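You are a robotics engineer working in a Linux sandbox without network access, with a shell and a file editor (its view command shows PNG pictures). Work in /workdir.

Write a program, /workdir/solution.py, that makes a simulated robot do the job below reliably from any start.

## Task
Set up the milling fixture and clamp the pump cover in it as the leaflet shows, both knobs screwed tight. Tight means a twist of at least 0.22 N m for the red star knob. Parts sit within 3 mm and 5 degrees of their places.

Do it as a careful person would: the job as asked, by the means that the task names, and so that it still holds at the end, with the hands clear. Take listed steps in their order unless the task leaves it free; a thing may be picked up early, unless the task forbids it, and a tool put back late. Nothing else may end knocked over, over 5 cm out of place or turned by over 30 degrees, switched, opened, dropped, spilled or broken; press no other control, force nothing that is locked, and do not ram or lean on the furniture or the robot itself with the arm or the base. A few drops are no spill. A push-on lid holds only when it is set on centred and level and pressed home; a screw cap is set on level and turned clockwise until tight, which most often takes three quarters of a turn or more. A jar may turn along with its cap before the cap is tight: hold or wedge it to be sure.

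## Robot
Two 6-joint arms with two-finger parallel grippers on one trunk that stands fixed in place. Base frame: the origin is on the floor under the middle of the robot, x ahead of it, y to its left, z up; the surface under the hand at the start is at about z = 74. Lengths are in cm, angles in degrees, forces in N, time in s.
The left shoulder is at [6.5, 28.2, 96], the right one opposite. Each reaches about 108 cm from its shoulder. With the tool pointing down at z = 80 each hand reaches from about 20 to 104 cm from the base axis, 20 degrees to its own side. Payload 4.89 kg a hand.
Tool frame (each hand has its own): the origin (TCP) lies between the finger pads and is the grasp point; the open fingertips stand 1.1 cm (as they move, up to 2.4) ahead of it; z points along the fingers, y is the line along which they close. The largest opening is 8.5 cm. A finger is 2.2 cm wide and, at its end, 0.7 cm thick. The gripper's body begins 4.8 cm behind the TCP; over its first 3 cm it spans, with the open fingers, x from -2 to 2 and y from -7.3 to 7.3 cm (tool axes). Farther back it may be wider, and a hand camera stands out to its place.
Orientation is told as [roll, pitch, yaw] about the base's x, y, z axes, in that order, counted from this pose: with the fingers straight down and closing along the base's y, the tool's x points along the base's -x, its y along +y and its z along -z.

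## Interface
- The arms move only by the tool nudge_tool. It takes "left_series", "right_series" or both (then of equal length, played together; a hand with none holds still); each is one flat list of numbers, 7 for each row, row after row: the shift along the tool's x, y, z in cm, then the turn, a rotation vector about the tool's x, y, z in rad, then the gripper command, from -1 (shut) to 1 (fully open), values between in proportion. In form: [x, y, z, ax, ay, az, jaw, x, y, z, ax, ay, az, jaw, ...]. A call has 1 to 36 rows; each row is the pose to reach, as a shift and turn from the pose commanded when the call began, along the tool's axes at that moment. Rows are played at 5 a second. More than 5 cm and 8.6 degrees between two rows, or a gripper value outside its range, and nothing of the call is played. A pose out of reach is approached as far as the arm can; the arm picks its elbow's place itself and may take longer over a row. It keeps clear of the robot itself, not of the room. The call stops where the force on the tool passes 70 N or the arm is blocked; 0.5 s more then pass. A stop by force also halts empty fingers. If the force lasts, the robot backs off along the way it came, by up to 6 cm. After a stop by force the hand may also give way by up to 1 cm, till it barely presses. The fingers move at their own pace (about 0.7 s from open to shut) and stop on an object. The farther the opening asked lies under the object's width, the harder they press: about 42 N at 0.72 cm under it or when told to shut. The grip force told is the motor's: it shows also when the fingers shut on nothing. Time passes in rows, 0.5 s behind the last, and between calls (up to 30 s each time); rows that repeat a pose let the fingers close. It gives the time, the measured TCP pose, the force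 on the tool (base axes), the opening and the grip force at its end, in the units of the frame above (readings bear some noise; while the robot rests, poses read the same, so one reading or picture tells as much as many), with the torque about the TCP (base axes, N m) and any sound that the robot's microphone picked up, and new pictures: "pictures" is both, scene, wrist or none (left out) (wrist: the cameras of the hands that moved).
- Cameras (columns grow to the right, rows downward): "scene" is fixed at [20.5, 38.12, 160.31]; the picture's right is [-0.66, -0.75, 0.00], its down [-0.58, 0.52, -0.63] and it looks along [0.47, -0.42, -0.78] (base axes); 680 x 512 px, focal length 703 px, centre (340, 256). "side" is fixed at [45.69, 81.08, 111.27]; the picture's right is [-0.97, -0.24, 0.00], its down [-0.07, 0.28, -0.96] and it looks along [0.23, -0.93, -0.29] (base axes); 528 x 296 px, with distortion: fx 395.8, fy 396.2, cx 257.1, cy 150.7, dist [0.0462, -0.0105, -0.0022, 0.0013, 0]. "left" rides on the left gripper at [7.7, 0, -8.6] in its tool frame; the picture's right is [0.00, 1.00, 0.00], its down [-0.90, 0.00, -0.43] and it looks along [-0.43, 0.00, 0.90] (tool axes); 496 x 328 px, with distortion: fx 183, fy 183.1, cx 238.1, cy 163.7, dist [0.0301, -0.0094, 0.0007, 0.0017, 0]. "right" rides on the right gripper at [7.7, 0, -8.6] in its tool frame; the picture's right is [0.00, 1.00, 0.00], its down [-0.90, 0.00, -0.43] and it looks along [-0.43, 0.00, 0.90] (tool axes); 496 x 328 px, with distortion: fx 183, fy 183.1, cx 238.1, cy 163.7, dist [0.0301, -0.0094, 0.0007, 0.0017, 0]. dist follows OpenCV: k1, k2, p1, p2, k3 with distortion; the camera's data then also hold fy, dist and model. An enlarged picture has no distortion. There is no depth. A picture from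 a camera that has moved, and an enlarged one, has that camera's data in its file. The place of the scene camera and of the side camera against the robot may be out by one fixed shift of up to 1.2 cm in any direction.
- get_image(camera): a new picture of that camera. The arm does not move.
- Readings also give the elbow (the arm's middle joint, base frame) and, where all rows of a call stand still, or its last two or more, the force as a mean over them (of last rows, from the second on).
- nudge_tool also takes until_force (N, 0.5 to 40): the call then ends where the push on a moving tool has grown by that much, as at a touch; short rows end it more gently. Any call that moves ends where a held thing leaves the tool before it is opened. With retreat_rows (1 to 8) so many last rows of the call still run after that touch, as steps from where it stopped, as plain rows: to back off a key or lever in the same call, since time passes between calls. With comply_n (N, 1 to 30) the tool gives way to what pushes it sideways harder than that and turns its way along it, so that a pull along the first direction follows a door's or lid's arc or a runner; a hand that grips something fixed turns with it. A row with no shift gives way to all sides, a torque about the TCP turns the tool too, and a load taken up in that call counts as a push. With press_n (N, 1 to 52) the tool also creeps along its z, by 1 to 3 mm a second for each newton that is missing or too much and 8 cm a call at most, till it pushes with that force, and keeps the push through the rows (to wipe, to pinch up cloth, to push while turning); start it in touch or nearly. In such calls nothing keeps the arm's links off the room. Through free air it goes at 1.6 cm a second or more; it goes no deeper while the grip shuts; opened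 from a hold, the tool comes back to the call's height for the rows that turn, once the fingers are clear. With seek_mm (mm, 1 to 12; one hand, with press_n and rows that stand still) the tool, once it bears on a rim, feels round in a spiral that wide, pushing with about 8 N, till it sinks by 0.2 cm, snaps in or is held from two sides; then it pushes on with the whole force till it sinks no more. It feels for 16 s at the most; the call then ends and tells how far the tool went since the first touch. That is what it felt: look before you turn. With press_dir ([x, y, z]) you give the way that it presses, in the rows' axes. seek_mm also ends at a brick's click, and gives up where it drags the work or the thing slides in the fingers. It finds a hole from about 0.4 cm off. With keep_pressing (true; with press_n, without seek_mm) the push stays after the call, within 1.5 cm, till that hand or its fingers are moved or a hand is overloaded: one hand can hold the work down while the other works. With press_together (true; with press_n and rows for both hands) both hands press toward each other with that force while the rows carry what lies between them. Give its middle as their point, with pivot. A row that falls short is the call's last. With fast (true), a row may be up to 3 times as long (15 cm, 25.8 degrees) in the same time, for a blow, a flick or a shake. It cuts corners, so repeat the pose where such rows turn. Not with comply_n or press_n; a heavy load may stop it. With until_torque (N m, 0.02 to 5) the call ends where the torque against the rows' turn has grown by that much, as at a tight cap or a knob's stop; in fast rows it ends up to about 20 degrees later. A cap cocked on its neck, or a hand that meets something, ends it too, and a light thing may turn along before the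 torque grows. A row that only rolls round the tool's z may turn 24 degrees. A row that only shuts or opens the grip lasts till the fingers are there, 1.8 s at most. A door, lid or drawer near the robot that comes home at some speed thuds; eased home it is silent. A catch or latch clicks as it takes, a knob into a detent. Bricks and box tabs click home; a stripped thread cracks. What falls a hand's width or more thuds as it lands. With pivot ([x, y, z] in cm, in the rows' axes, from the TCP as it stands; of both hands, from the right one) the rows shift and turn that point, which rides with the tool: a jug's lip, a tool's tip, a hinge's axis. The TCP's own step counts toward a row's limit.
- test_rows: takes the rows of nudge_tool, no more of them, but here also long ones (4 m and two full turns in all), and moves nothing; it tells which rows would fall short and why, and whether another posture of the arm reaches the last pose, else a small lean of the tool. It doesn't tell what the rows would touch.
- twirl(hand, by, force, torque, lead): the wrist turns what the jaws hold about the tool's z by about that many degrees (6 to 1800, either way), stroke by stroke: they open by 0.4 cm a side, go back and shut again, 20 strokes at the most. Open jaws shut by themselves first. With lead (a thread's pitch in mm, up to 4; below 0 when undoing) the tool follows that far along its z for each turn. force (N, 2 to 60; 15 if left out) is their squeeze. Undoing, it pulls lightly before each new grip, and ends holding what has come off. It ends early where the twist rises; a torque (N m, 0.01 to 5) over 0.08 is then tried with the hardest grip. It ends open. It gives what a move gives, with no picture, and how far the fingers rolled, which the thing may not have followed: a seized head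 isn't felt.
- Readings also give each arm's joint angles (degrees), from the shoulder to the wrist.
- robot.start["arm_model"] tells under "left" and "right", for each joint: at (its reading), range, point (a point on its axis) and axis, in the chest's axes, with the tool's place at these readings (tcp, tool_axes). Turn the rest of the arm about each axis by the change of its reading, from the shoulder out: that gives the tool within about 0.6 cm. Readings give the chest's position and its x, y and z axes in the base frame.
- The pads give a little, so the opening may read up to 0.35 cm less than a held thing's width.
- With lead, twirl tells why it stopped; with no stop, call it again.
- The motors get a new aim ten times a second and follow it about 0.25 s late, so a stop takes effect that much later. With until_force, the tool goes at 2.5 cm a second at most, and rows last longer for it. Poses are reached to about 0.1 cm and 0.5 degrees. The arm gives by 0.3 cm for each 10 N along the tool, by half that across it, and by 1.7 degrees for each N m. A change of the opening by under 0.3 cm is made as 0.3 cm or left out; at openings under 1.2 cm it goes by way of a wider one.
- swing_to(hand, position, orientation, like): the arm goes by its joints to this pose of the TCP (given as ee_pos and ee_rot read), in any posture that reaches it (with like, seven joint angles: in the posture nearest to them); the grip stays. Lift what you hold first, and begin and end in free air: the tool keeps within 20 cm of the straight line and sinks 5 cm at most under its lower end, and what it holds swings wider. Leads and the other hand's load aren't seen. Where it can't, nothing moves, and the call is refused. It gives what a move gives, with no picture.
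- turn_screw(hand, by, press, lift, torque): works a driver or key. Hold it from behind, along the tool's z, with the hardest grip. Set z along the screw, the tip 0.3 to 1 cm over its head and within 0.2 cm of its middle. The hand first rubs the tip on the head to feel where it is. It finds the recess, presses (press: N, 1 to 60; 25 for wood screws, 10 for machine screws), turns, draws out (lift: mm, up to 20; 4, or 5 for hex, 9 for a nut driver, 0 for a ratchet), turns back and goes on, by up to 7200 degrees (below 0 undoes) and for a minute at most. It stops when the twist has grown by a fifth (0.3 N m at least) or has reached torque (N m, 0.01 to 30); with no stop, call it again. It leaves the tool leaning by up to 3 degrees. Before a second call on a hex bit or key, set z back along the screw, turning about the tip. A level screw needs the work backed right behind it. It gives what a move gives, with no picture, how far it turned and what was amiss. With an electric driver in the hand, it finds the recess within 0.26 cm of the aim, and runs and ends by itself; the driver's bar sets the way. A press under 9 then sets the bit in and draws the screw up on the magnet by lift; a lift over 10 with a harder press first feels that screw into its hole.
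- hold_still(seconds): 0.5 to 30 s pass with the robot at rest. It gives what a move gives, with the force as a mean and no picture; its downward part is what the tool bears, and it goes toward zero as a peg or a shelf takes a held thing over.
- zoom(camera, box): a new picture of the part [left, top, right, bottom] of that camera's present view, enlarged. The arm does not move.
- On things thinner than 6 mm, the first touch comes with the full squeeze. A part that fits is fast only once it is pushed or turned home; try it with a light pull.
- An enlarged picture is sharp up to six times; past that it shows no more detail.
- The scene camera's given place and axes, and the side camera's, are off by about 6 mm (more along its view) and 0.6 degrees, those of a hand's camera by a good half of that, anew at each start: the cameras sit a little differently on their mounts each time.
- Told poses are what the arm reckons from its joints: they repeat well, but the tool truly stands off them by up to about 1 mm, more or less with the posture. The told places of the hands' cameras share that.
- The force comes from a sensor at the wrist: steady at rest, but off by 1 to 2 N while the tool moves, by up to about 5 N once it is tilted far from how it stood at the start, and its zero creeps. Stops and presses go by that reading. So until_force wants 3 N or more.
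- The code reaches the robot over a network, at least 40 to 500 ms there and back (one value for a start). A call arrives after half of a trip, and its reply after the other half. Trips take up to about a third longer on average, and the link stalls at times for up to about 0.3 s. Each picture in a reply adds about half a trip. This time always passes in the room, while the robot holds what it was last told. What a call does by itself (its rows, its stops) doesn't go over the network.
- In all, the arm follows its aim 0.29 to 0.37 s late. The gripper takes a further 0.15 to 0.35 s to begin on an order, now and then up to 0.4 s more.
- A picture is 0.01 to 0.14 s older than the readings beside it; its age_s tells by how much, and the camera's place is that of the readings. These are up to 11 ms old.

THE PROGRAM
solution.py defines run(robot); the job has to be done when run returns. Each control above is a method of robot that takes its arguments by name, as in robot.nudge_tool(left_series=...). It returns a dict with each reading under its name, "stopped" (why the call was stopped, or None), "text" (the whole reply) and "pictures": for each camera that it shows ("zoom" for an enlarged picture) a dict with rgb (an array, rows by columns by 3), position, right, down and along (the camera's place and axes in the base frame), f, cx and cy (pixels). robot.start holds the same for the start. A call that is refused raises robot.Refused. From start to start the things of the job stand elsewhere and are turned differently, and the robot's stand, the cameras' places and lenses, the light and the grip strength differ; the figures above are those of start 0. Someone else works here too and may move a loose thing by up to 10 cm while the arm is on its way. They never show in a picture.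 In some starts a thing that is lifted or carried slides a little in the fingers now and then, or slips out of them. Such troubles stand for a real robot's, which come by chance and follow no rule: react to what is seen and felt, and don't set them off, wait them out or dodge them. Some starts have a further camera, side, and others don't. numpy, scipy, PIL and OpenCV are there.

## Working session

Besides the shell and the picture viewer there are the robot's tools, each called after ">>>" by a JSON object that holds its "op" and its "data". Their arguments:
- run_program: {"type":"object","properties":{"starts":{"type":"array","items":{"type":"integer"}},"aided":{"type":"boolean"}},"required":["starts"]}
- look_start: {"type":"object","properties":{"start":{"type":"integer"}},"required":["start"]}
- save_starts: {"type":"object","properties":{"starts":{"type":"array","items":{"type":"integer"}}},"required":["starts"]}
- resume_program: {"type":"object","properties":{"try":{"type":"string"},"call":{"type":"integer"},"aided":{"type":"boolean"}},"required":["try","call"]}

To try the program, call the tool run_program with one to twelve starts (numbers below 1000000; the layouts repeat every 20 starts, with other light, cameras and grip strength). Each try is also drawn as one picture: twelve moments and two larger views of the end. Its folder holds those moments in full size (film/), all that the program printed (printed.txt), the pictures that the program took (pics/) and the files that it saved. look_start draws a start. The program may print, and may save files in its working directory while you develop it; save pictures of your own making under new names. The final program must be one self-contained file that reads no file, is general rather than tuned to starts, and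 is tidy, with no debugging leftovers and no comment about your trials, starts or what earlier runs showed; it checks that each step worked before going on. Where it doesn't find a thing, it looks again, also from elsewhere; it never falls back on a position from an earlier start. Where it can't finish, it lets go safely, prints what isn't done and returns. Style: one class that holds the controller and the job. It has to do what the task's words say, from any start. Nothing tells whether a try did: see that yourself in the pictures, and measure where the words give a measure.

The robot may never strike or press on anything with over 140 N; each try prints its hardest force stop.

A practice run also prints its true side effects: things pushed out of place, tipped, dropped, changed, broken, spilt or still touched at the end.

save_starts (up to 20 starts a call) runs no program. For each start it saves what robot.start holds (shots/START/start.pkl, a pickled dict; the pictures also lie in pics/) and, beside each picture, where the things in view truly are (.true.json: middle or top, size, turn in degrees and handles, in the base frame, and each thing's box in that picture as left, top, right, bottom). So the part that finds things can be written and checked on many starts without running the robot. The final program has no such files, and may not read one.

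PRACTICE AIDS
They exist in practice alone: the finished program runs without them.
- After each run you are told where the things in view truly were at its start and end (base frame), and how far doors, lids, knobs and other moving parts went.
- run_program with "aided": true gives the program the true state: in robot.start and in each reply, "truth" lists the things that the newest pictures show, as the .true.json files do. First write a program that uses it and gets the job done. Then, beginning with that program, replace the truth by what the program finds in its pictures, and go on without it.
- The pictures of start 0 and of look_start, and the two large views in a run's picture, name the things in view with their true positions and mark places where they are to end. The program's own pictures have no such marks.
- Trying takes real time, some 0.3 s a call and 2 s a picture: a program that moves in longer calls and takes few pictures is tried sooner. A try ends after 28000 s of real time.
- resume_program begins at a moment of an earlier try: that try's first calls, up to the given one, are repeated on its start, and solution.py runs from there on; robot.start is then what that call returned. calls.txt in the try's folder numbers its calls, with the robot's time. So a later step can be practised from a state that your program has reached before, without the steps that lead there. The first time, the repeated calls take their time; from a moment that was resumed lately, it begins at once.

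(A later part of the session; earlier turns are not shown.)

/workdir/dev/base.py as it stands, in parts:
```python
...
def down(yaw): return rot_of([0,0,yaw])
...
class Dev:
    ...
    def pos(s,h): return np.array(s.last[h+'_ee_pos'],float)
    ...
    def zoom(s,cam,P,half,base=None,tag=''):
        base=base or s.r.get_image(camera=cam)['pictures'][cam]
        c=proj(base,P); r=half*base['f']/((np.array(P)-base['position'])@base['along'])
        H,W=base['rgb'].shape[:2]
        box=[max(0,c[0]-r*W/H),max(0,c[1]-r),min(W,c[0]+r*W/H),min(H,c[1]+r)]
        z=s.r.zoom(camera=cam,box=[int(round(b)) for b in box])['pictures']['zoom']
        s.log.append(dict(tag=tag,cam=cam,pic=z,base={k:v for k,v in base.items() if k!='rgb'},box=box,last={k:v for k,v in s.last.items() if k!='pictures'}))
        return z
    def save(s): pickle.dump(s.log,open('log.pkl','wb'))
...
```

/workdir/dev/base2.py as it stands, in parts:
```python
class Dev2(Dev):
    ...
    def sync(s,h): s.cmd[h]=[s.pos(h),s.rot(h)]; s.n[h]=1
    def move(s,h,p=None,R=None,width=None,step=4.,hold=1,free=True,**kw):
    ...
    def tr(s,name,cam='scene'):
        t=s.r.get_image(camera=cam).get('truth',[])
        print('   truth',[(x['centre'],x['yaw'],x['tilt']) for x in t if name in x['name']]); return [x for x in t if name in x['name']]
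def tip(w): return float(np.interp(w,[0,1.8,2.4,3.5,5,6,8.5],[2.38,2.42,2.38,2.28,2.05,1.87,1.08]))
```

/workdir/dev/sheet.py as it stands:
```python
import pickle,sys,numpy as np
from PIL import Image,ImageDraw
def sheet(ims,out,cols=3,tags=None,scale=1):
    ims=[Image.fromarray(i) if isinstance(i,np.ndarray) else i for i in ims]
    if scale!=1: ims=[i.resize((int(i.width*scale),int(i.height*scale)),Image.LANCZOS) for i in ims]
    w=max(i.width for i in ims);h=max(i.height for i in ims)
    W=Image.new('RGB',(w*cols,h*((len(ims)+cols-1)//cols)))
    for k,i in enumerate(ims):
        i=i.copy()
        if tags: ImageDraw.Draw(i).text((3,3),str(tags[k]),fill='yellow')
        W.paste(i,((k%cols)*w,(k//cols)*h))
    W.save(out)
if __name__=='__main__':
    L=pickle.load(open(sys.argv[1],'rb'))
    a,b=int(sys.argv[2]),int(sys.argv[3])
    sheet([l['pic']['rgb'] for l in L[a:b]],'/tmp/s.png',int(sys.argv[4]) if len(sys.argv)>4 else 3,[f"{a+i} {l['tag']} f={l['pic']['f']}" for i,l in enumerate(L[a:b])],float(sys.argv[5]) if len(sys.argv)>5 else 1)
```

View /tmp/s.png

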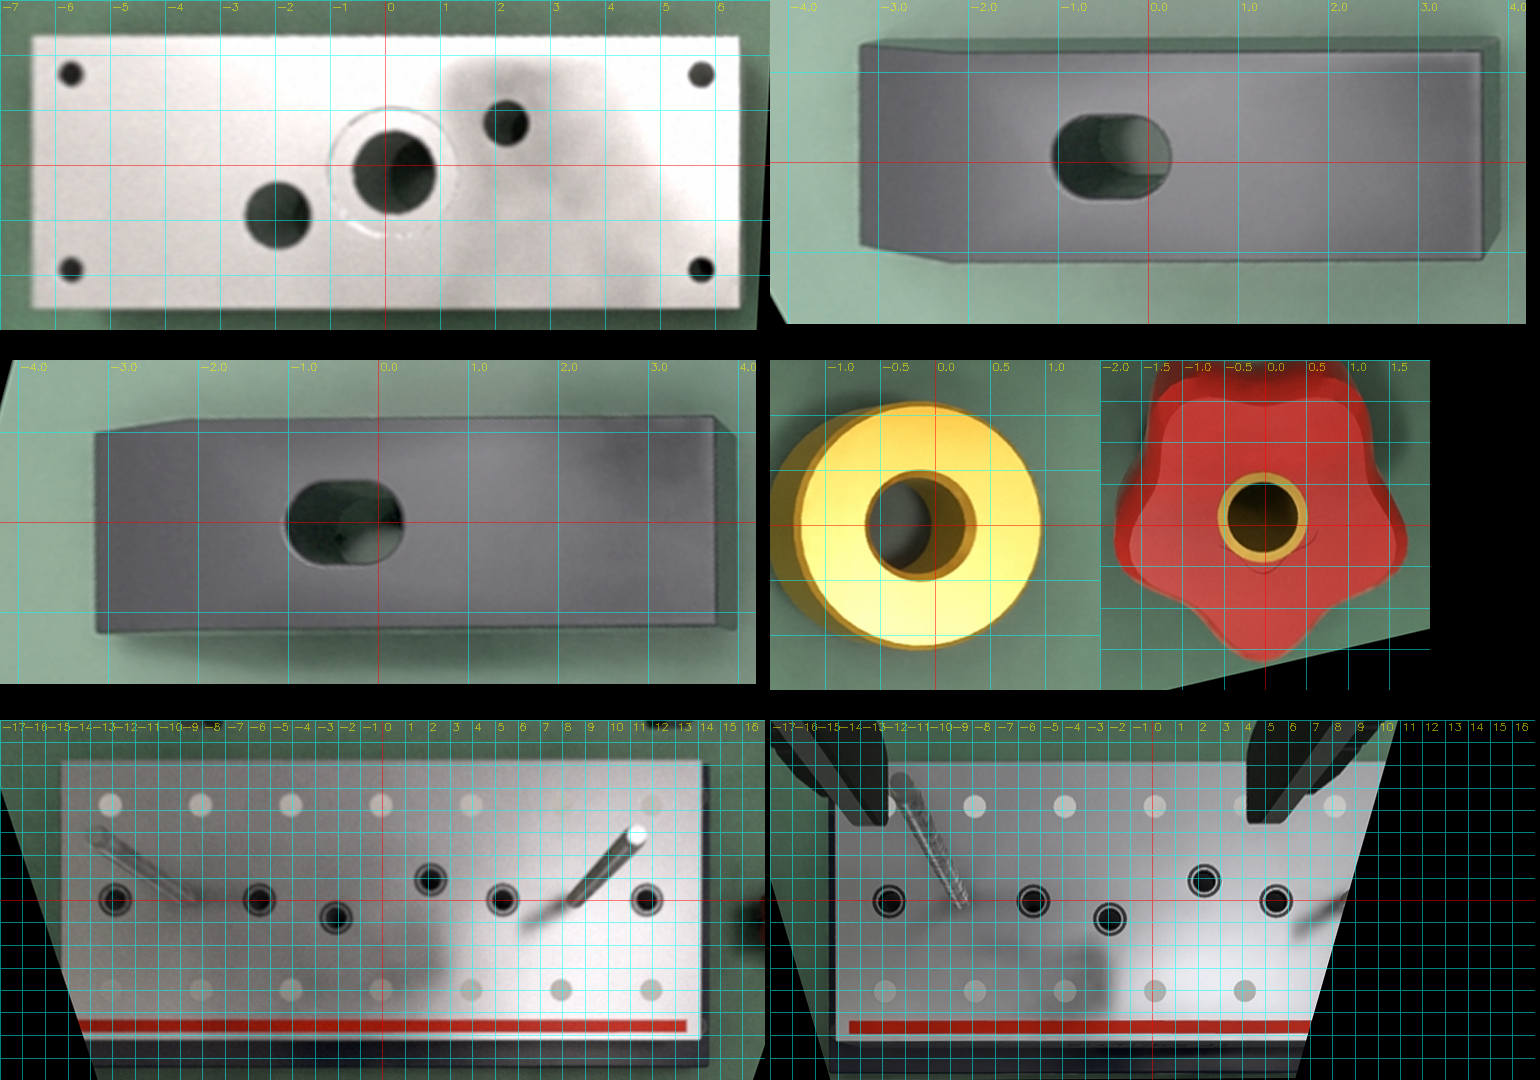

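```bash
cd /workdir; cat > dev/e4.py <<'EOF'
def run(robot):
    d=Dev2(robot)
    d.move('right',[55,-35,98])
    X,Y,Z=72.52,5.0,77.2
    def show(h,tag):
        l=d.last
        print(tag,'t',l['t'],l[h+'_ee_pos'],'cmd-meas',(d.cmd[h][0]-d.pos(h)).round(2),l[h+'_ee_rot'],'F',l[h+'_wrist_force'],'T',l[h+'_ft_torque'],'w',l[h+'_gripper_width'],(l['stopped'] or '')[:40])
    def at(u,v,z): return np.array([X+v,Y-u,z])
    def pick(h,name,w,gz,yawf=lambda t:0,off=0):
        t=[x for x in d.truth if name in x['name']][0]; d.truth.remove(t); c=np.array(t['centre'])
        yaw=yawf(t); c[:2]+=off*np.array([np.cos(np.radians(t['yaw'])),np.sin(np.radians(t['yaw']))])
        d.move(h,[c[0],c[1],91],down(yaw),width=w+1.6); show(h,name+' hover')
        z=74+gz+tip(w)
        d.move(h,[c[0],c[1],z],step=2); show(h,'down')
        d.move(h,width=0,hold=0); show(h,'grip')
        d.move(h,[c[0],c[1],91],step=2); show(h,'lift')
        d.zoom(h,d.pos(h)-[0,0,2],max(3,w),tag='held '+name)
        return z-74,t
    def put(h,name,P,dz,yaw,w,clear,step=.2,press=12):
        d.move(h,[P[0],P[1],91],down(yaw))
        d.move(h,P+[0,0,dz+clear],step=2); show(h,'above')
        d.zoom(h,d.pos(h)-[0,0,3],max(3,w),tag='above '+name); d.tr(name,h)
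        d.move(h,P+[0,0,dz-.3],step=step,until_force=6,free=False,hold=0); show(h,'in %.2f'%(d.pos(h)[2]-P[2]-dz))
        if press and d.pos(h)[2]-P[2]-dz>.15:
            d.move(h,press_n=press,hold=6); show(h,'press %.2f'%(d.pos(h)[2]-P[2]-dz))
        if d.pos(h)[2]-P[2]-dz>.25 and 'knob' not in name:
            d.move(h,press_n=15,hold=6,seek_mm=4); show(h,'seek %.2f'%(d.pos(h)[2]-P[2]-dz)); print(d.last['text'].split('\n')[-1])
        if 'knob' in name: return
        d.move(h,width=w+1,hold=2); show(h,'open')
        d.move(h,[P[0],P[1],91],step=2); show(h,'up'); d.tr(name,h)
        d.zoom(h,P,max(3,w),tag='placed '+name)
    h='left'
    d.truth=[d.truth[i] for i in (2,0,1,3,4,5,6,7,8,9,10,11,12)]
    for u,yaw in((-5.4,90),(5.4,-90)):
        dz,t=pick(h,'rest pad',2.4,1.5); put(h,'rest pad',at(u,0,Z-1.2),dz,yaw,2.4,1.7)
    dz,t=pick(h,'large',2,1.5); put(h,'large',at(-2,-.8,Z-1.2),dz,90,2,1.7)
    dz,t=pick(h,'small',2,1.5); put(h,'small',at(2.2,.9,Z-1.2),dz,90,2,1.7)
    dz,t=pick(h,'cover',5,.25,lambda t:t['yaw']+180); put(h,'cover',at(0,0,Z+1.8),dz,90,5,2.2)
    for u,yaw in((-11.8,-90),(11.8,90)):
        dz,t=pick(h,'heel',1.8,2.2); put(h,'heel',at(u,0,Z-1.2),dz,yaw,1.8,1.7)
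    d.move(h,[55,35,98],down(0)); h='right'
    for u,yaw in((-8.6,-90),(8.6,90)):
        dz,t=pick(h,'strap',2.4,.2,lambda t:(t['yaw']+360)%360-180,-.4); put(h,'strap',at(u,0,Z+3.4),dz,yaw,2.4,3.6)
    for u,yaw in((-8.6,-90),(8.6,90)):
        dz,t=pick(h,'washer',2.3,.15); put(h,'washer',at(u,0,Z+4.6),dz,yaw,2.3,2.4)
    dz,t=pick(h,'knob',3.3,.9,lambda t:(t['yaw']+18)%36-18); put(h,'knob',at(-8.6,0,Z+5.4),dz,0,3.3,1.8,press=0)
    d.save()
EOF
cat dev/base.py dev/base2.py dev/e4.py > solution.py
```

```text
(no output)
```

>>> {"op": "run_program", "data": {"starts": [0], "aided": true}}

```text
start 0: the program ran to its end; ended at 293 s after 203 calls; force stops 0; side effects: fx knob0 is still touched; picture: runs/006_start0/film.png
truly, at the start (base frame, cm): rest pad middle [85.4, 23.2, 75.5], turned -165.0 degrees; heel post middle [63.5, 23.3, 76.3], turned 59.0 degrees; rest pad middle [79.3, 28.3, 75.5], turned -32.0 degrees; heel post middle [90.7, 26.5, 76.3], turned -26.0 degrees; large locating pin middle [87.2, 16.5, 76.3], turned 163.0 degrees; small locating pin middle [58.5, 23.7, 76.3], turned -96.0 degrees; aluminium pump cover middle [55.7, 11.9, 74.8], turned -177.0 degrees; strap clamp middle [56.2, -32.3, 74.6], turned 151.0 degrees; thick washer middle [73.5, -38.7, 74.4], turned 5.0 degrees; strap clamp middle [57.0, -9.4, 74.6], turned -165.0 degrees; thick washer middle [58.0, 5.1, 74.4], turned 26.0 degrees; red star knob middle [81.8, -19.0, 75.1], turned 77.0 degrees; red star knob middle [72.4, -15.0, 75.1], turned -71.0 degrees; white pin stand middle [71.5, 33.0, 75.0], turned -90.0 degrees
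truly, at the end (base frame, cm): rest pad middle [72.5, -0.4, 77.5], turned 105.0 degrees; heel post middle [72.5, 16.8, 78.3], turned -31.0 degrees; rest pad middle [72.5, 10.4, 77.5], turned 57.0 degrees; heel post middle [72.5, -6.8, 78.3], turned 64.0 degrees; large locating pin middle [71.7, 7.0, 78.3], turned -106.0 degrees; small locating pin middle [73.4, 2.8, 78.3], turned -7.0 degrees; aluminium pump cover middle [72.5, 5.0, 79.8], turned -90.0 degrees; strap clamp middle [72.5, 13.9, 81.2], turned 90.0 degrees; thick washer middle [74.5, -44.4, 74.4], turned 6.0 degrees; strap clamp middle [72.6, -4.0, 81.2], turned -90.0 degrees; thick washer middle [72.6, -3.7, 82.2], turned 116.0 degrees; red star knob middle [72.5, 13.6, 84.5], turned 72.0 degrees; red star knob middle [72.4, -15.0, 75.1], turned -71.0 degrees; white pin stand middle [71.5, 33.0, 75.0], turned -90.0 degrees; leaflet middle [101.2, -2.4, 87.3], turned -92.0 degrees
, 0.0, 1.0]]
open t 251.4 [72.85, 13.65, 85.84] cmd-meas [ 0.    0.   -0.01] [0.0, 0.3, -90.0] F [0.5, 0.4, -0.6] T [-0.07, 0.06, 0.0] w 3.28 
up t 252.9 [72.67, 13.41, 90.58] cmd-meas [-0.08  0.09  0.21] [0.0, 0.3, -90.0] F [-0.3, -0.5, -0.7] T [0.07, -0.04, -0.01] w 3.28 
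   truth [([74.5, -44.4, 74.4], 6.0, 0), ([58.0, 5.1, 74.4], 26.0, 0)]
washer hover t 256.9 [58.0, 4.99, 90.78] cmd-meas [0.   0.07 0.15] [-0.4, -0.1, -0.1] F [0.4, -0.1, -0.6] T [0.01, 0.05, -0.01] w 3.87 
down t 259.4 [58.03, 5.01, 76.34] cmd-meas [-0.02  0.07  0.15] [-0.4, -0.1, -0.1] F [-0.4, 0.1, -0.4] T [-0.02, -0.07, -0.01] w 3.87 
grip t 260.7 [58.05, 5.0, 76.47] cmd-meas [-0.04  0.08  0.02] [-0.4, -0.1, -0.1] F [0.0, -0.2, -0.2] T [0.0, -0.01, 0.0] w 2.29 
lift t 263.2 [58.03, 5.02, 90.95] cmd-meas [-0.02  0.06  0.04] [-0.4, -0.1, -0.1] F [-0.4, 0.0, -1.1] T [0.0, -0.07, -0.02] w 2.29 
above t 268.3 [72.59, -3.61, 86.69] cmd-meas [-0.06  0.01  0.04] [0.2, 0.1, 90.0] F [-0.1, 0.7, -0.6] T [-0.1, -0.01, 0.0] w 2.29 
   truth [([74.5, -44.4, 74.4], 6.0, 0), ([72.6, -3.7, 84.6], 116.0, 0)]
in -0.09 t 272.6 [72.55, -3.57, 84.25] cmd-meas [-0.03 -0.03  0.  ] [0.1, 0.1, 90.0] F [-0.8, -0.1, 0.3] T [0.01, -0.1, 0.0] w 2.29 stopped in row 14 (right hand): the forc
open t 274.4 [72.55, -3.57, 84.25] cmd-meas [-0.03 -0.03  0.  ] [0.2, 0.1, 90.0] F [-0.4, 0.1, -0.2] T [-0.01, -0.06, -0.01] w 3.28 
up t 276.1 [72.45, -3.61, 91.03] cmd-meas [ 0.06  0.01 -0.03] [0.2, 0.1, 90.0] F [-0.6, 0.0, -1.3] T [-0.01, -0.08, -0.01] w 3.28 
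   truth [([74.5, -44.4, 74.4], 6.0, 0), ([72.6, -3.7, 82.2], 116.0, 0)]
knob hover t 279.7 [81.83, -19.04, 90.96] cmd-meas [-0.03  0.04  0.04] [0.1, 0.1, 5.2] F [0.0, 0.5, -0.2] T [-0.07, 0.0, 0.0] w 4.88 
down t 282.0 [81.84, -19.05, 77.2] cmd-meas [-0.04  0.05 -0.  ] [0.1, 0.1, 4.8] F [-0.1, -0.3, -0.5] T [0.05, -0.01, -0.01] w 4.88 
grip t 283.9 [81.84, -19.05, 77.18] cmd-meas [-0.04  0.05  0.02] [0.1, 0.1, 4.8] F [0.4, -0.3, -0.6] T [0.06, 0.05, 0.0] w 3.32 
lift t 286.2 [81.81, -19.02, 90.99] cmd-meas [-0.01  0.02  0.01] [0.1, 0.1, 4.8] F [-0.2, -0.2, -2.1] T [0.03, -0.04, -0.01] w 3.32 
above t 290.5 [72.55, 13.6, 87.58] cmd-meas [-0.03  0.    0.02] [-0.1, -0.1, -0.1] F [-1.2, -0.5, -0.7] T [0.06, -0.17, 0.0] w 3.32 
   truth [([72.5, 13.6, 85.5], 72.0, 1), ([72.4, -15.0, 75.1], -71.0, 0)]
in 0.72 t 293.4 [72.51, 13.61, 86.52] cmd-meas [ 0.01 -0.01 -0.  ] [0.1, -0.1, -0.1] F [-1.0, -0.7, 0.9] T [0.14, -0.1, 0.02] w 3.32 stopped in row 9 (right hand): the force
```

```bash
cd /workdir; cat runs/006*/printed.txt | grep -v -E '^(down|lift)' | cut -c1-200;  python3 dev/sheet.py runs/006_start0/log.pkl 12 36 4 0.8
```

```text
rest pad hover t 4.4 [79.35, 28.27, 90.95] cmd-meas [-0.03  0.02  0.02] [0.2, 0.0, 0.1] F [-0.4, 0.0, -0.5] T [0.01, -0.05, 0.01] w 3.96 
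grip t 8.2 [79.32, 28.26, 77.89] cmd-meas [-0.01  0.03 -0.01] [0.2, -0.1, 0.1] F [0.3, 0.4, 0.8] T [-0.03, 0.06, 0.0] w 2.35 
above t 16.1 [72.5, 10.45, 81.57] cmd-meas [ 0.02 -0.04  0.01] [0.0, 0.3, 89.9] F [0.0, 0.7, -1.3] T [-0.09, -0.01, 0.0] w 2.35 
   truth [([85.4, 23.2, 75.5], -165.0, 0), ([72.5, 10.4, 79.2], 57.0, 0)]
in 0.01 t 19.6 [72.51, 10.45, 79.89] cmd-meas [ 0.01 -0.05  0.  ] [0.0, 0.3, 89.9] F [0.4, -0.3, 0.1] T [0.09, 0.02, 0.0] w 2.35 stopped in row 10 (left hand): the force
open t 21.1 [72.51, 10.45, 79.89] cmd-meas [ 0.01 -0.05  0.  ] [0.0, 0.3, 89.9] F [-0.2, -0.2, 0.0] T [0.05, -0.01, 0.0] w 3.43 
up t 23.2 [72.52, 10.35, 91.04] cmd-meas [ 0.    0.04 -0.03] [0.0, 0.3, 89.9] F [-0.1, -0.2, -0.3] T [0.04, 0.01, 0.0] w 3.43 
   truth [([85.4, 23.2, 75.5], -165.0, 0), ([72.5, 10.4, 77.5], 57.0, 0)]
rest pad hover t 27.0 [85.4, 23.17, 91.04] cmd-meas [ 0.    0.03 -0.04] [0.1, 0.1, 0.0] F [0.2, -0.7, -0.2] T [0.1, 0.04, 0.0] w 4.05 
grip t 30.9 [85.4, 23.23, 77.89] cmd-meas [-0.   -0.03 -0.01] [0.1, 0.1, 0.1] F [0.2, -0.7, -0.1] T [0.1, 0.03, 0.0] w 2.35 
above t 38.7 [72.53, -0.39, 81.57] cmd-meas [-0.01 -0.01  0.01] [0.3, -0.1, -89.9] F [0.2, -0.1, -0.1] T [0.02, 0.04, 0.01] w 2.35 
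   truth [([72.5, -0.5, 79.2], 105.0, 0), ([72.5, 10.4, 77.5], 57.0, 0)]
in 0.01 t 42.1 [72.52, -0.33, 79.89] cmd-meas [ 0.   -0.07  0.  ] [0.3, 0.0, -89.9] F [0.8, 0.7, -0.2] T [0.02, 0.14, 0.0] w 2.35 stopped in row 10 (left hand): the force
open t 43.9 [72.52, -0.33, 79.89] cmd-meas [ 0.   -0.07  0.  ] [0.3, 0.0, -89.9] F [0.3, 0.3, -0.3] T [-0.03, 0.07, 0.0] w 3.43 
up t 46.0 [72.52, -0.35, 91.02] cmd-meas [ 0.   -0.05 -0.02] [0.3, 0.0, -89.9] F [-0.1, 0.1, -0.2] T [-0.01, 0.0, 0.01] w 3.43 
   truth [([72.5, -0.4, 77.5], 105.0, 0), ([72.5, 10.4, 77.5], 57.0, 0)]
large hover t 49.7 [87.2, 16.51, 90.97] cmd-meas [ 0.   -0.01  0.03] [-0.2, 0.1, -0.2] F [-0.5, -0.6, -0.5] T [0.1, -0.05, 0.0] w 3.43 
grip t 53.4 [87.25, 16.5, 77.88] cmd-meas [-0.05  0.    0.02] [-0.2, 0.1, -0.3] F [0.3, 0.1, -0.2] T [-0.02, 0.06, 0.0] w 2.0 
above t 61.3 [71.7, 6.98, 81.57] cmd-meas [0.02 0.02 0.03] [0.0, -0.1, 90.1] F [0.0, 0.1, 0.0] T [0.0, 0.03, 0.01] w 2.0 
   truth [([71.7, 7.0, 80.0], -107.0, 0)]
in -0.02 t 64.8 [71.75, 6.98, 79.89] cmd-meas [-0.03  0.02 -0.  ] [0.0, -0.1, 90.1] F [0.1, -0.3, 0.4] T [0.04, -0.01, 0.02] w 2.0 stopped in row 10 (left hand): the force
open t 66.5 [71.75, 6.98, 79.89] cmd-meas [-0.03  0.02 -0.  ] [0.0, -0.1, 90.1] F [0.1, -0.3, 0.6] T [0.04, 0.0, 0.01] w 3.04 
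up t 68.6 [71.74, 6.97, 91.03] cmd-meas [-0.02  0.03 -0.03] [0.0, -0.1, 90.1] F [-0.4, 0.3, 0.2] T [-0.04, -0.03, -0.01] w 3.04 
   truth [([71.7, 7.0, 78.3], -106.0, 0)]
small hover t 72.4 [58.46, 23.71, 90.98] cmd-meas [ 0.04 -0.01  0.02] [-0.2, 0.0, 0.0] F [0.6, -0.1, 0.2] T [0.02, 0.09, -0.01] w 3.63 
grip t 76.2 [58.52, 23.71, 77.86] cmd-meas [-0.02 -0.01  0.04] [-0.1, 0.0, 0.1] F [-0.5, 0.5, 0.3] T [-0.03, -0.08, 0.02] w 1.96 
above t 84.1 [73.39, 2.81, 81.54] cmd-meas [ 0.03 -0.01  0.06] [0.0, 0.0, 90.0] F [0.0, 0.0, 0.0] T [0.01, 0.02, 0.0] w 1.96 
   truth [([73.4, 2.8, 80.0], -7.0, 0)]
in -0.02 t 87.5 [73.41, 2.79, 79.89] cmd-meas [0.01 0.01 0.  ] [0.0, 0.0, 90.0] F [-0.1, 0.4, 1.0] T [-0.06, 0.0, 0.02] w 1.96 stopped in row 10 (left hand): the force
open t 89.2 [73.41, 2.79, 79.89] cmd-meas [0.01 0.01 0.  ] [0.0, 0.0, 90.0] F [-0.4, 0.5, 0.2] T [-0.07, -0.04, 0.02] w 3.04 
up t 91.4 [73.44, 2.77, 90.96] cmd-meas [-0.02  0.03  0.04] [0.0, 0.0, 90.0] F [0.0, -0.5, -0.1] T [0.08, 0.01, 0.0] w 3.04 
   truth [([73.4, 2.8, 78.3], -7.0, 0)]
cover hover t 94.9 [55.74, 11.9, 90.96] cmd-meas [-0.04  0.    0.04] [0.0, -0.1, 3.0] F [0.2, 0.2, 0.1] T [-0.02, 0.06, 0.01] w 6.64 
grip t 99.4 [55.66, 11.95, 76.27] cmd-meas [ 0.04 -0.04  0.03] [0.0, -0.1, 3.0] F [-0.1, -0.2, 0.7] T [0.04, -0.05, 0.01] w 4.99 
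above t 107.4 [72.53, 4.97, 83.46] cmd-meas [-0.01  0.03  0.04] [0.1, -0.2, 90.0] F [0.1, -0.1, -2.4] T [0.01, 0.03, 0.01] w 4.99 
   truth [([72.5, 5.0, 82.0], -90.0, 0)]
in -0.04 t 111.4 [72.55, 4.99, 81.26] cmd-meas [-0.03  0.01  0.  ] [0.1, -0.1, 90.0] F [-0.1, -0.1, -1.7] T [0.01, 0.01, 0.01] w 4.99 stopped in row 13 (left hand): the force
open t 113.0 [72.55, 4.99, 81.26] cmd-meas [-0.03  0.01  0.  ] [0.1, -0.2, 90.0] F [0.2, 0.0, 0.3] T [-0.01, 0.03, 0.01] w 6.07 
up t 114.9 [72.5, 5.01, 91.01] cmd-meas [ 0.02 -0.01 -0.01] [0.1, -0.1, 90.0] F [0.6, 0.0, 0.0] T [0.0, 0.09, -0.01] w 6.07 
   truth [([72.5, 5.0, 79.8], -90.0, 0)]
heel hover t 118.7 [63.55, 23.29, 91.02] cmd-meas [-0.04  0.01 -0.02] [0.0, 0.2, 0.0] F [-0.3, 0.3, -0.1] T [-0.03, -0.04, 0.0] w 3.37 
grip t 122.5 [63.58, 23.27, 78.61] cmd-meas [-0.07  0.03  0.01] [0.0, 0.2, 0.0] F [-0.1, -0.5, 0.8] T [0.08, -0.02, 0.01] w 1.76 
above t 130.3 [72.52, 16.77, 82.34] cmd-meas [ 0.    0.03 -0.02] [0.0, -0.2, -89.8] F [-0.2, 0.0, -0.4] T [0.02, -0.01, 0.0] w 1.76 
   truth [([72.5, 16.7, 80.0], -31.0, 0), ([90.7, 26.5, 76.3], -26.0, 0)]
in 0.01 t 134.0 [72.54, 16.78, 80.63] cmd-meas [-0.02  0.02  0.  ] [0.0, -0.2, -89.8] F [0.2, 0.0, 0.1] T [0.02, -0.01, 0.0] w 1.76 stopped in row 11 (left hand): the force
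open t 135.7 [72.54, 16.78, 80.63] cmd-meas [-0.02  0.02  0.  ] [0.0, -0.2, -89.8] F [0.0, -0.2, 0.2] T [0.04, 0.0, 0.0] w 2.75 
up t 137.8 [72.47, 16.8, 90.96] cmd-meas [0.05 0.   0.04] [0.0, -0.2, -89.8] F [0.1, -0.2, -0.9] T [0.03, 0.01, -0.01] w 2.75 
   truth [([72.5, 16.8, 78.3], -31.0, 0), ([90.7, 26.5, 76.3], -26.0, 0)]
heel hover t 141.7 [90.71, 26.49, 91.03] cmd-meas [-0.01  0.01 -0.03] [0.0, 0.1, 0.0] F [0.0, -0.2, 0.2] T [0.05, 0.0, -0.01] w 3.43 
grip t 145.5 [90.72, 26.48, 78.64] cmd-meas [-0.02  0.02 -0.02] [0.1, 0.1, 0.0] F [0.0, 0.5, -0.3] T [-0.07, -0.01, 0.01] w 1.8 
above t 153.3 [72.52, -6.81, 82.27] cmd-meas [0.   0.01 0.05] [0.0, 0.0, 89.7] F [-0.3, -0.4, 0.1] T [0.07, -0.01, 0.01] w 1.8 
   truth [([72.5, 16.8, 78.3], -31.0, 0), ([72.5, -6.8, 79.9], 64.0, 0)]
in 0.03 t 156.8 [72.54, -6.8, 80.65] cmd-meas [-0.02 -0.   -0.  ] [0.0, 0.0, 89.7] F [0.4, 0.2, 1.1] T [-0.01, 0.07, 0.0] w 1.8 stopped in row 10 (left hand): the force
open t 158.5 [72.54, -6.8, 80.64] cmd-meas [-0.02 -0.    0.01] [0.0, 0.0, 89.7] F [0.5, 0.4, 0.7] T [-0.07, 0.07, 0.0] w 2.75 
up t 160.6 [72.45, -6.79, 91.02] cmd-meas [ 0.06 -0.01 -0.02] [0.0, 0.0, 89.7] F [-0.1, 0.0, -0.3] T [0.01, 0.0, -0.02] w 2.75 
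   truth [([72.5, 16.8, 78.3], -31.0, 0), ([72.5, -6.8, 78.3], 64.0, 0)]
strap hover t 166.1 [56.6, -32.49, 90.98] cmd-meas [-0.03 -0.    0.01] [-0.1, -0.1, -29.2] F [-0.7, -0.8, -0.7] T [0.11, -0.11, 0.0] w 4.0 
grip t 170.1 [56.51, -32.43, 76.59] cmd-meas [ 0.03 -0.05 -0.01] [-0.1, -0.1, -29.1] F [0.5, -0.3, -0.2] T [0.01, 0.04, 0.0] w 2.4 
above t 178.0 [72.46, 13.56, 86.8] cmd-meas [ 0.05  0.03 -0.02] [-0.2, 0.2, -89.8] F [1.0, -0.1, -1.7] T [0.01, 0.13, -0.01] w 2.4 
   truth [([72.5, 13.9, 84.8], 90.0, 0), ([57.0, -9.4, 74.6], -165.0, 0)]
in 0.02 t 183.2 [72.49, 13.62, 83.2] cmd-meas [ 0.03 -0.02 -0.32] [-0.1, 0.0, -89.8] F [-0.5, 0.3, 3.3] T [-0.17, -0.01, -0.01] w 2.4 
open t 185.3 [72.49, 13.62, 83.21] cmd-meas [ 0.03 -0.02 -0.33] [-0.1, -0.1, -89.8] F [-0.3, 0.4, 0.0] T [-0.05, -0.05, 0.0] w 3.37 
up t 187.3 [72.52, 13.61, 91.05] cmd-meas [ 0.   -0.01 -0.04] [-0.1, -0.1, -89.8] F [-0.3, -0.4, 0.1] T [0.06, -0.04, 0.0] w 3.37 
   truth [([72.5, 13.9, 81.2], 90.0, 0), ([57.0, -9.4, 74.6], -165.0, 0)]
strap hover t 191.5 [57.37, -9.33, 91.0] cmd-meas [0.01 0.03 0.  ] [0.1, -0.1, 15.2] F [0.4, 0.0, -0.4] T [-0.01, 0.06, -0.01] w 4.07 
grip t 195.3 [57.39, -9.3, 76.61] cmd-meas [-0.    0.   -0.03] [0.1, -0.1, 15.1] F [-0.5, 0.6, -0.4] T [-0.1, -0.05, 0.0] w 2.4 
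above t 202.5 [72.49, -3.63, 86.81] cmd-meas [ 0.03  0.03 -0.03] [0.2, 0.1, 90.2] F [-0.3, -0.3, -1.5] T [0.05, -0.05, 0.0] w 2.4 
   truth [([72.5, 13.9, 81.2], 90.0, 0), ([72.5, -4.0, 84.8], -90.0, 0)]
in 0.01 t 207.7 [72.56, -3.61, 83.19] cmd-meas [-0.04  0.01 -0.31] [0.1, -0.1, 90.2] F [-0.8, -0.3, 3.5] T [0.04, -0.01, 0.0] w 2.4 
open t 209.8 [72.55, -3.6, 83.19] cmd-meas [-0.03  0.   -0.31] [0.1, 0.0, 90.2] F [-0.3, 0.2, -0.5] T [-0.03, -0.04, 0.01] w 3.37 
up t 211.7 [72.51, -3.61, 91.04] cmd-meas [ 0.01  0.01 -0.04] [0.1, 0.0, 90.2] F [-0.2, -0.3, -1.1] T [0.04, -0.03, -0.01] w 3.37 
   truth [([72.5, 13.9, 81.2], 90.0, 0), ([72.6, -4.0, 81.2], -90.0, 0)]
washer hover t 215.5 [73.45, -38.76, 91.08] cmd-meas [ 0.05  0.05 -0.07] [0.0, 0.2, -0.1] F [-0.6, 0.5, -0.9] T [-0.07, -0.09, -0.01] w 3.96 
grip t 219.5 [73.48, -38.73, 76.6] cmd-meas [ 0.02  0.03 -0.06] [0.0, 0.2, -0.1] F [0.0, -0.3, -0.4] T [0.03, -0.01, 0.0] w 0.0 
above t 227.6 [72.55, 13.58, 86.73] cmd-meas [-0.03  0.02  0.01] [0.1, -0.1, -90.0] F [-0.6, -0.3, -0.5] T [0.04, -0.1, -0.01] w 0.0 
   truth [([74.5, -44.4, 74.4], 6.0, 0), ([58.0, 5.1, 74.4], 26.0, 0)]
in 1.49 t 230.2 [72.55, 13.59, 85.83] cmd-meas [-0.03  0.01  0.  ] [0.1, -0.1, -90.0] F [-1.3, 0.5, 1.4] T [-0.1, -0.16, 0.01] w 0.0 stopped in row 8 (right hand): the force
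press 1.49 t 232.3 [72.55, 13.59, 85.83] cmd-meas [0. 0. 0.] [0.2, 0.0, -90.0] F [-3.2, -1.4, 12.7] T [-0.1, -0.07, -0.01] w 0.0 
seek 1.49 t 249.3 [72.85, 13.65, 85.83] cmd-meas [0. 0. 0.] [0.1, 0.2, -89.9] F [-2.9, 3.7, 7.3] T [0.02, -0.02, -0.01] w 0.0 
chest axes: [[1.0, 0.0, 0.0002], [0.0, 1.0, 0.0], [-0.0002, 0.0, 1.0]]
open t 251.4 [72.85, 13.65, 85.84] cmd-meas [ 0.    0.   -0.01] [0.0, 0.3, -90.0] F [0.5, 0.4, -0.6] T [-0.07, 0.06, 0.0] w 3.28 
up t 252.9 [72.67, 13.41, 90.58] cmd-meas [-0.08  0.09  0.21] [0.0, 0.3, -90.0] F [-0.3, -0.5, -0.7] T [0.07, -0.04, -0.01] w 3.28 
   truth [([74.5, -44.4, 74.4], 6.0, 0), ([58.0, 5.1, 74.4], 26.0, 0)]
washer hover t 256.9 [58.0, 4.99, 90.78] cmd-meas [0.   0.07 0.15] [-0.4, -0.1, -0.1] F [0.4, -0.1, -0.6] T [0.01, 0.05, -0.01] w 3.87 
grip t 260.7 [58.05, 5.0, 76.47] cmd-meas [-0.04  0.08  0.02] [-0.4, -0.1, -0.1] F [0.0, -0.2, -0.2] T [0.0, -0.01, 0.0] w 2.29 
above t 268.3 [72.59, -3.61, 86.69] cmd-meas [-0.06  0.01  0.04] [0.2, 0.1, 90.0] F [-0.1, 0.7, -0.6] T [-0.1, -0.01, 0.0] w 2.29 
   truth [([74.5, -44.4, 74.4], 6.0, 0), ([72.6, -3.7, 84.6], 116.0, 0)]
in -0.09 t 272.6 [72.55, -3.57, 84.25] cmd-meas [-0.03 -0.03  0.  ] [0.1, 0.1, 90.0] F [-0.8, -0.1, 0.3] T [0.01, -0.1, 0.0] w 2.29 stopped in row 14 (right hand): the forc
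open t 274.4 [72.55, -3.57, 84.25] cmd-meas [-0.03 -0.03  0.  ] [0.2, 0.1, 90.0] F [-0.4, 0.1, -0.2] T [-0.01, -0.06, -0.01] w 3.28 
up t 276.1 [72.45, -3.61, 91.03] cmd-meas [ 0.06  0.01 -0.03] [0.2, 0.1, 90.0] F [-0.6, 0.0, -1.3] T [-0.01, -0.08, -0.01] w 3.28 
   truth [([74.5, -44.4, 74.4], 6.0, 0), ([72.6, -3.7, 82.2], 116.0, 0)]
knob hover t 279.7 [81.83, -19.04, 90.96] cmd-meas [-0.03  0.04  0.04] [0.1, 0.1, 5.2] F [0.0, 0.5, -0.2] T [-0.07, 0.0, 0.0] w 4.88 
grip t 283.9 [81.84, -19.05, 77.18] cmd-meas [-0.04  0.05  0.02] [0.1, 0.1, 4.8] F [0.4, -0.3, -0.6] T [0.06, 0.05, 0.0] w 3.32 
above t 290.5 [72.55, 13.6, 87.58] cmd-meas [-0.03  0.    0.02] [-0.1, -0.1, -0.1] F [-1.2, -0.5, -0.7] T [0.06, -0.17, 0.0] w 3.32 
   truth [([72.5, 13.6, 85.5], 72.0, 1), ([72.4, -15.0, 75.1], -71.0, 0)]
in 0.72 t 293.4 [72.51, 13.61, 86.52] cmd-meas [ 0.01 -0.01 -0.  ] [0.1, -0.1, -0.1] F [-1.0, -0.7, 0.9] T [0.14, -0.1, 0.02] w 3.32 stopped in row 9 (right hand): the force
```

View /tmp/s.png

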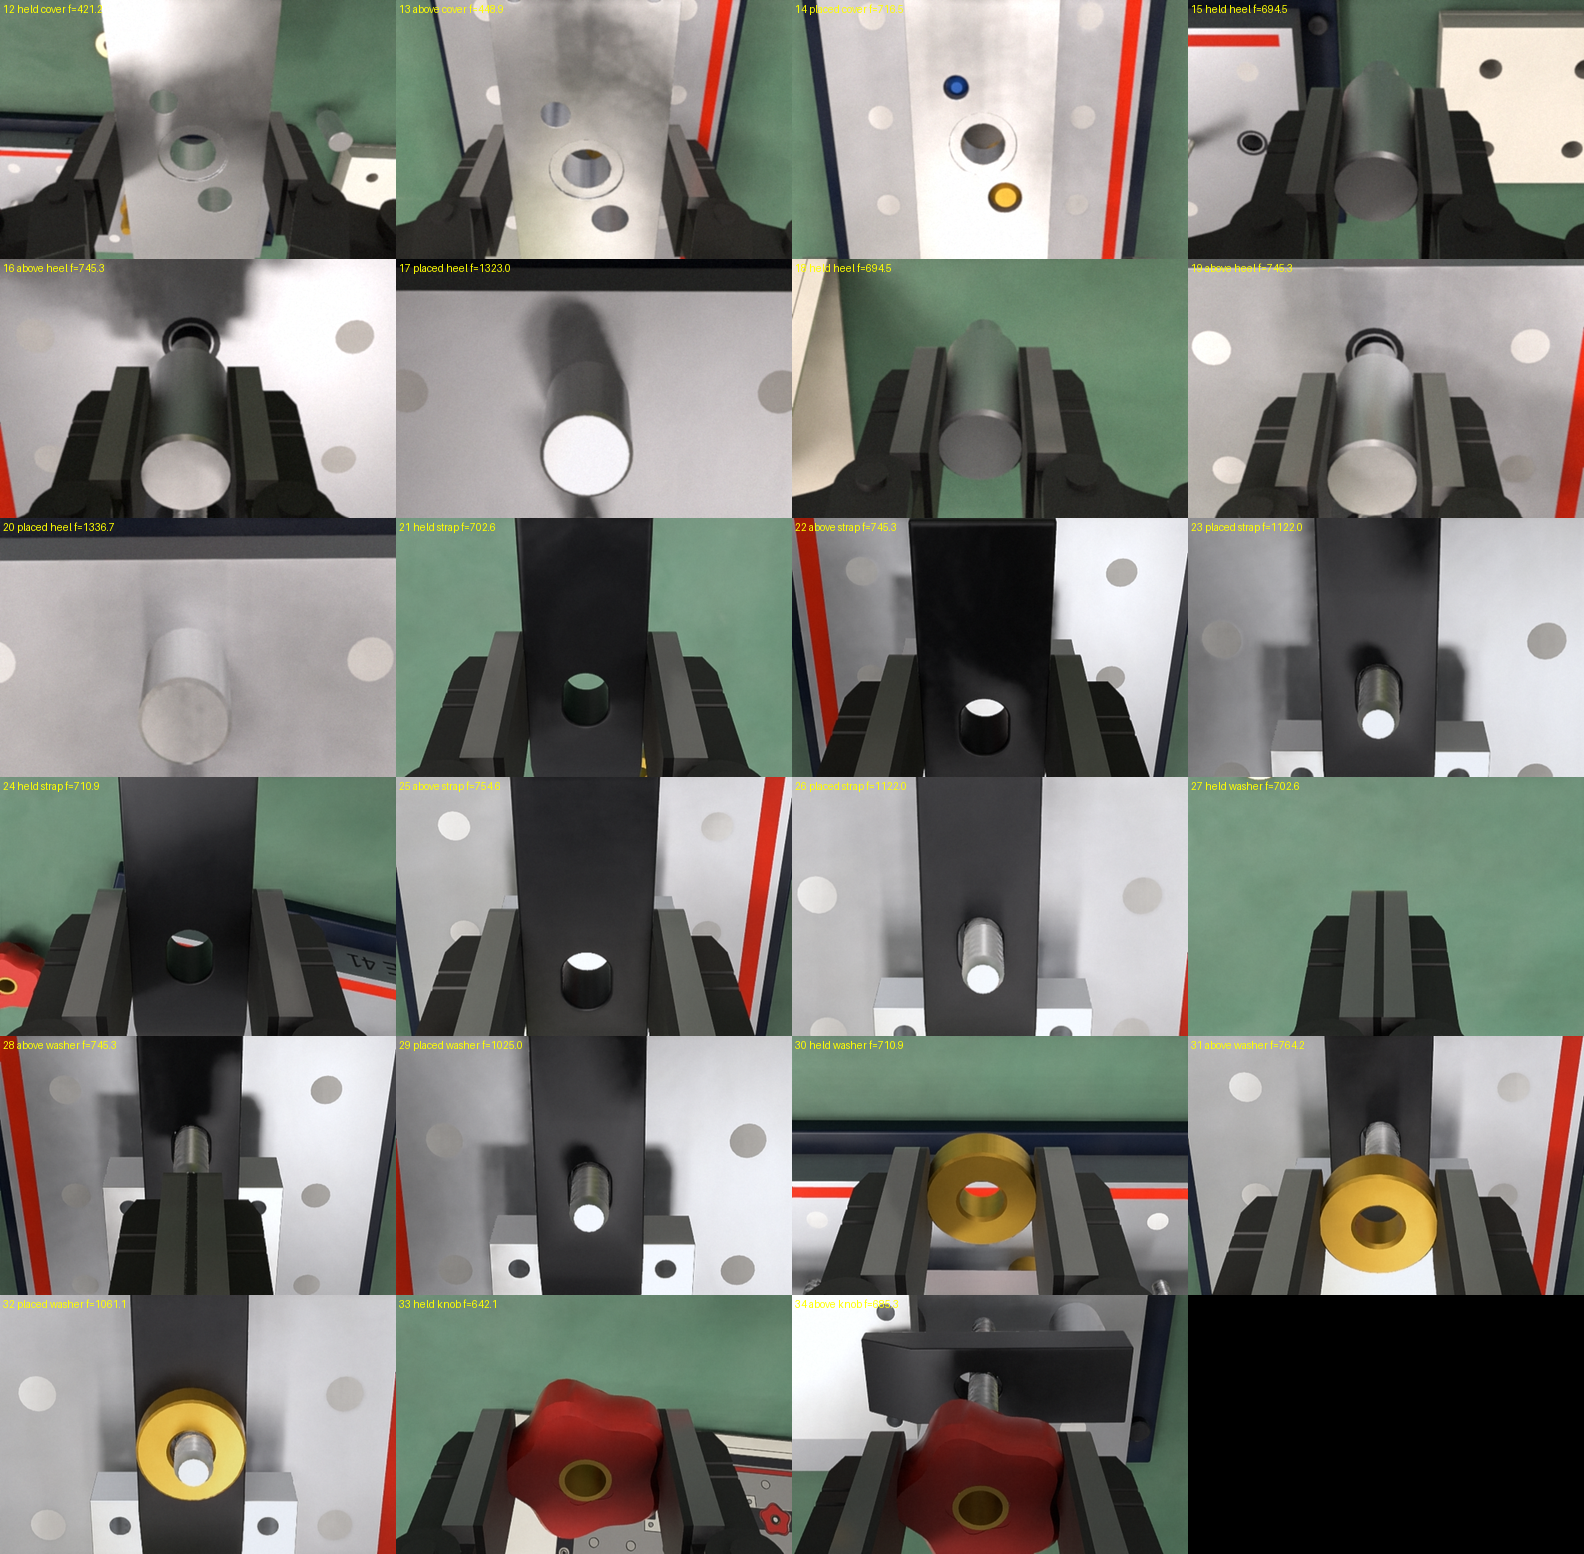

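```bash
cd /workdir; tail -3 runs/006_start0/calls.txt; cat > dev/e5.py <<'EOF'
def run(robot):
    d=Dev2(robot) if 'right_ee_pos' in robot.start else None
    h='right'; d.jaw[h]=-1
    def show(tag):
        l=d.last
        print(tag,'t',l['t'],l[h+'_ee_pos'],l[h+'_ee_rot'],'F',l[h+'_wrist_force'],'T',l[h+'_ft_torque'],'w',l[h+'_gripper_width'],l[h+'_finger_force'],l[h+'_joint angles'][-1],(l['stopped'] or ''))
    d.move(h,[72.52,13.6,88]); d.move(h,[72.52,-3.6,88],down(0)); show('above')
    d.move(h,[72.52,-3.6,85.8],step=.15,until_force=5,free=False,hold=0); show('touch')
    for k in range(5):
        d.last=robot.twirl(hand=h,by=720,force=15,torque=0.35,lead=1.25); show('twirl'); print([x for x in d.last['text'].split('\n') if not x.startswith(('left_','right_','chest'))], [k for k in d.last if not k.startswith(('left_','right_'))])
        d.tr('knob',h)
        d.zoom(h,[72.52,-3.6,84],3)
    d.sync(h); d.jaw[h]=.2
    d.move(h,[72.52,-3.6,92]); d.tr('',h)
    d.save()
EOF
cat dev/base.py dev/base2.py dev/e5.py > solution.py
```

```text
201 290.8 s zoom
202 291.0 s get_image
203 293.4 s nudge_tool
```

>>> {"op": "resume_program", "data": {"try": "006_start0", "call": 203, "aided": true}}

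```text
start 0: the program ran to its end; ended at 497 s after 25 calls; force stops 0; side effects: none; picture: runs/007_start0/film.png
truly, at the start (base frame, cm): rest pad middle [85.4, 23.2, 75.5], turned -165.0 degrees; heel post middle [63.5, 23.3, 76.3], turned 59.0 degrees; rest pad middle [79.3, 28.3, 75.5], turned -32.0 degrees; heel post middle [90.7, 26.5, 76.3], turned -26.0 degrees; large locating pin middle [87.2, 16.5, 76.3], turned 163.0 degrees; small locating pin middle [58.5, 23.7, 76.3], turned -96.0 degrees; aluminium pump cover middle [55.7, 11.9, 74.8], turned -177.0 degrees; strap clamp middle [56.2, -32.3, 74.6], turned 151.0 degrees; thick washer middle [73.5, -38.7, 74.4], turned 5.0 degrees; strap clamp middle [57.0, -9.4, 74.6], turned -165.0 degrees; thick washer middle [58.0, 5.1, 74.4], turned 26.0 degrees; red star knob middle [81.8, -19.0, 75.1], turned 77.0 degrees; red star knob middle [72.4, -15.0, 75.1], turned -71.0 degrees; white pin stand middle [71.5, 33.0, 75.0], turned -90.0 degrees
truly, at the end (base frame, cm): rest pad middle [72.5, -0.4, 77.5], turned 105.0 degrees; heel post middle [72.5, 16.8, 78.3], turned -31.0 degrees; rest pad middle [72.5, 10.4, 77.5], turned 57.0 degrees; heel post middle [72.5, -6.8, 78.3], turned 64.0 degrees; large locating pin middle [71.7, 7.0, 78.3], turned -106.0 degrees; small locating pin middle [73.4, 2.8, 78.3], turned -7.0 degrees; aluminium pump cover middle [72.5, 5.0, 79.8], turned -90.0 degrees; strap clamp middle [72.5, 13.9, 81.2], turned 90.0 degrees; thick washer middle [74.5, -44.4, 74.4], turned 6.0 degrees; strap clamp middle [72.6, -4.0, 81.2], turned -90.0 degrees; thick washer middle [72.6, -3.6, 82.2], turned 116.0 degrees; red star knob middle [72.5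, -3.6, 83.7], turned 16.0 degrees; red star knob middle [72.4, -15.0, 75.1], turned -71.0 degrees; white pin stand middle [71.5, 33.0, 75.0], turned -90.0 degrees; leaflet middle [101.2, -2.4, 87.3], turned -92.0 degrees
he commanded pose now lies on the row's line, as far along as the tool got
twirl t 352.9 [72.51, -3.6, 86.43] [0.2, 0.4, 0.3] F [-0.2, 0.3, -1.4] T [-0.04, -0.03, 0.02] w 5.04 0.1 19.6 
['t: 352.9', 'fingers rolled: 720.0', 'strokes: 6'] ['stopped', 'text', 't', 'chest position', 'chest axes', 'fingers rolled', 'strokes', 'truth', 'pictures']
   truth [([72.5, -3.6, 84.2], 73.0, 0), ([72.4, -15.0, 75.1], -71.0, 0)]
twirl t 409.2 [72.49, -3.64, 86.26] [0.8, 0.2, 0.3] F [0.7, -0.2, -1.5] T [0.02, 0.08, 0.0] w 5.04 0.0 19.3 
['t: 409.2', 'fingers rolled: 720.0', 'strokes: 6'] ['stopped', 'text', 't', 'chest position', 'chest axes', 'fingers rolled', 'strokes', 'truth', 'pictures']
   truth [([72.5, -3.6, 84.0], 72.0, 0), ([72.4, -15.0, 75.1], -71.0, 0)]
twirl t 465.4 [72.45, -3.62, 86.07] [0.7, 0.2, 0.4] F [0.9, -0.8, -0.7] T [0.11, 0.1, -0.01] w 5.04 0.0 19.4 
['t: 465.4', 'fingers rolled: 720.0', 'strokes: 6'] ['stopped', 'text', 't', 'chest position', 'chest axes', 'fingers rolled', 'strokes', 'truth', 'pictures']
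   truth [([72.5, -3.6, 83.7], 72.0, 0), ([72.4, -15.0, 75.1], -71.0, 0)]
twirl t 481.2 [72.48, -3.62, 86.07] [0.6, 0.1, 17.4] F [-0.1, -0.4, -0.8] T [0.05, -0.02, 0.0] w 4.95 0.0 2.4 the twist at the wrist rose to the torque asked for
['t: 481.2', 'fingers rolled: 36.0', 'strokes: 2', 'stopped: the twist at the wrist rose to the torque asked for'] ['stopped', 'text', 't', 'chest position', 'chest axes', 'fingers rolled', 'strokes', 'truth', 'pictures']
   truth [([72.5, -3.6, 83.7], 28.0, 0), ([72.4, -15.0, 75.1], -71.0, 0)]
twirl t 494.7 [72.47, -3.6, 86.08] [0.3, 0.1, 13.7] F [0.2, 0.5, -0.4] T [-0.08, 0.0, 0.02] w 5.17 0.1 6.2 the twist at the wrist rose to the torque asked for
['t: 494.7', 'fingers rolled: 0.0', 'strokes: 2', 'stopped: the twist at the wrist rose to the torque asked for'] ['stopped', 'text', 't', 'chest position', 'chest axes', 'fingers rolled', 'strokes', 'truth', 'pictures']
   truth [([72.5, -3.6, 83.7], 16.0, 0), ([72.4, -15.0, 75.1], -71.0, 0)]
   truth [([72.5, -0.4, 77.5], 105.0, 0), ([72.5, 16.8, 78.3], -31.0, 0), ([72.5, 10.4, 77.5], 57.0, 0), ([72.5, -6.8, 78.3], 64.0, 0), ([71.7, 7.0, 78.3], -106.0, 0), ([73.4, 2.8, 78.3], -7.0, 0), ([72.5, 5.0, 79.8], -90.0, 0), ([72.5, 13.9, 81.2], 90.0, 0), ([74.5, -44.4, 74.4], 6.0, 0), ([72.6, -4.0, 81.2], -90.0, 0), ([72.6, -3.6, 82.2], 116.0, 0), ([72.5, -3.6, 83.7], 16.0, 0), ([72.4, -15.0, 75.1], -71.0, 0), ([71.5, 33.0, 75.0], -90.0, 0), ([101.2, -2.4, 87.3], -92.0, 0)]
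```

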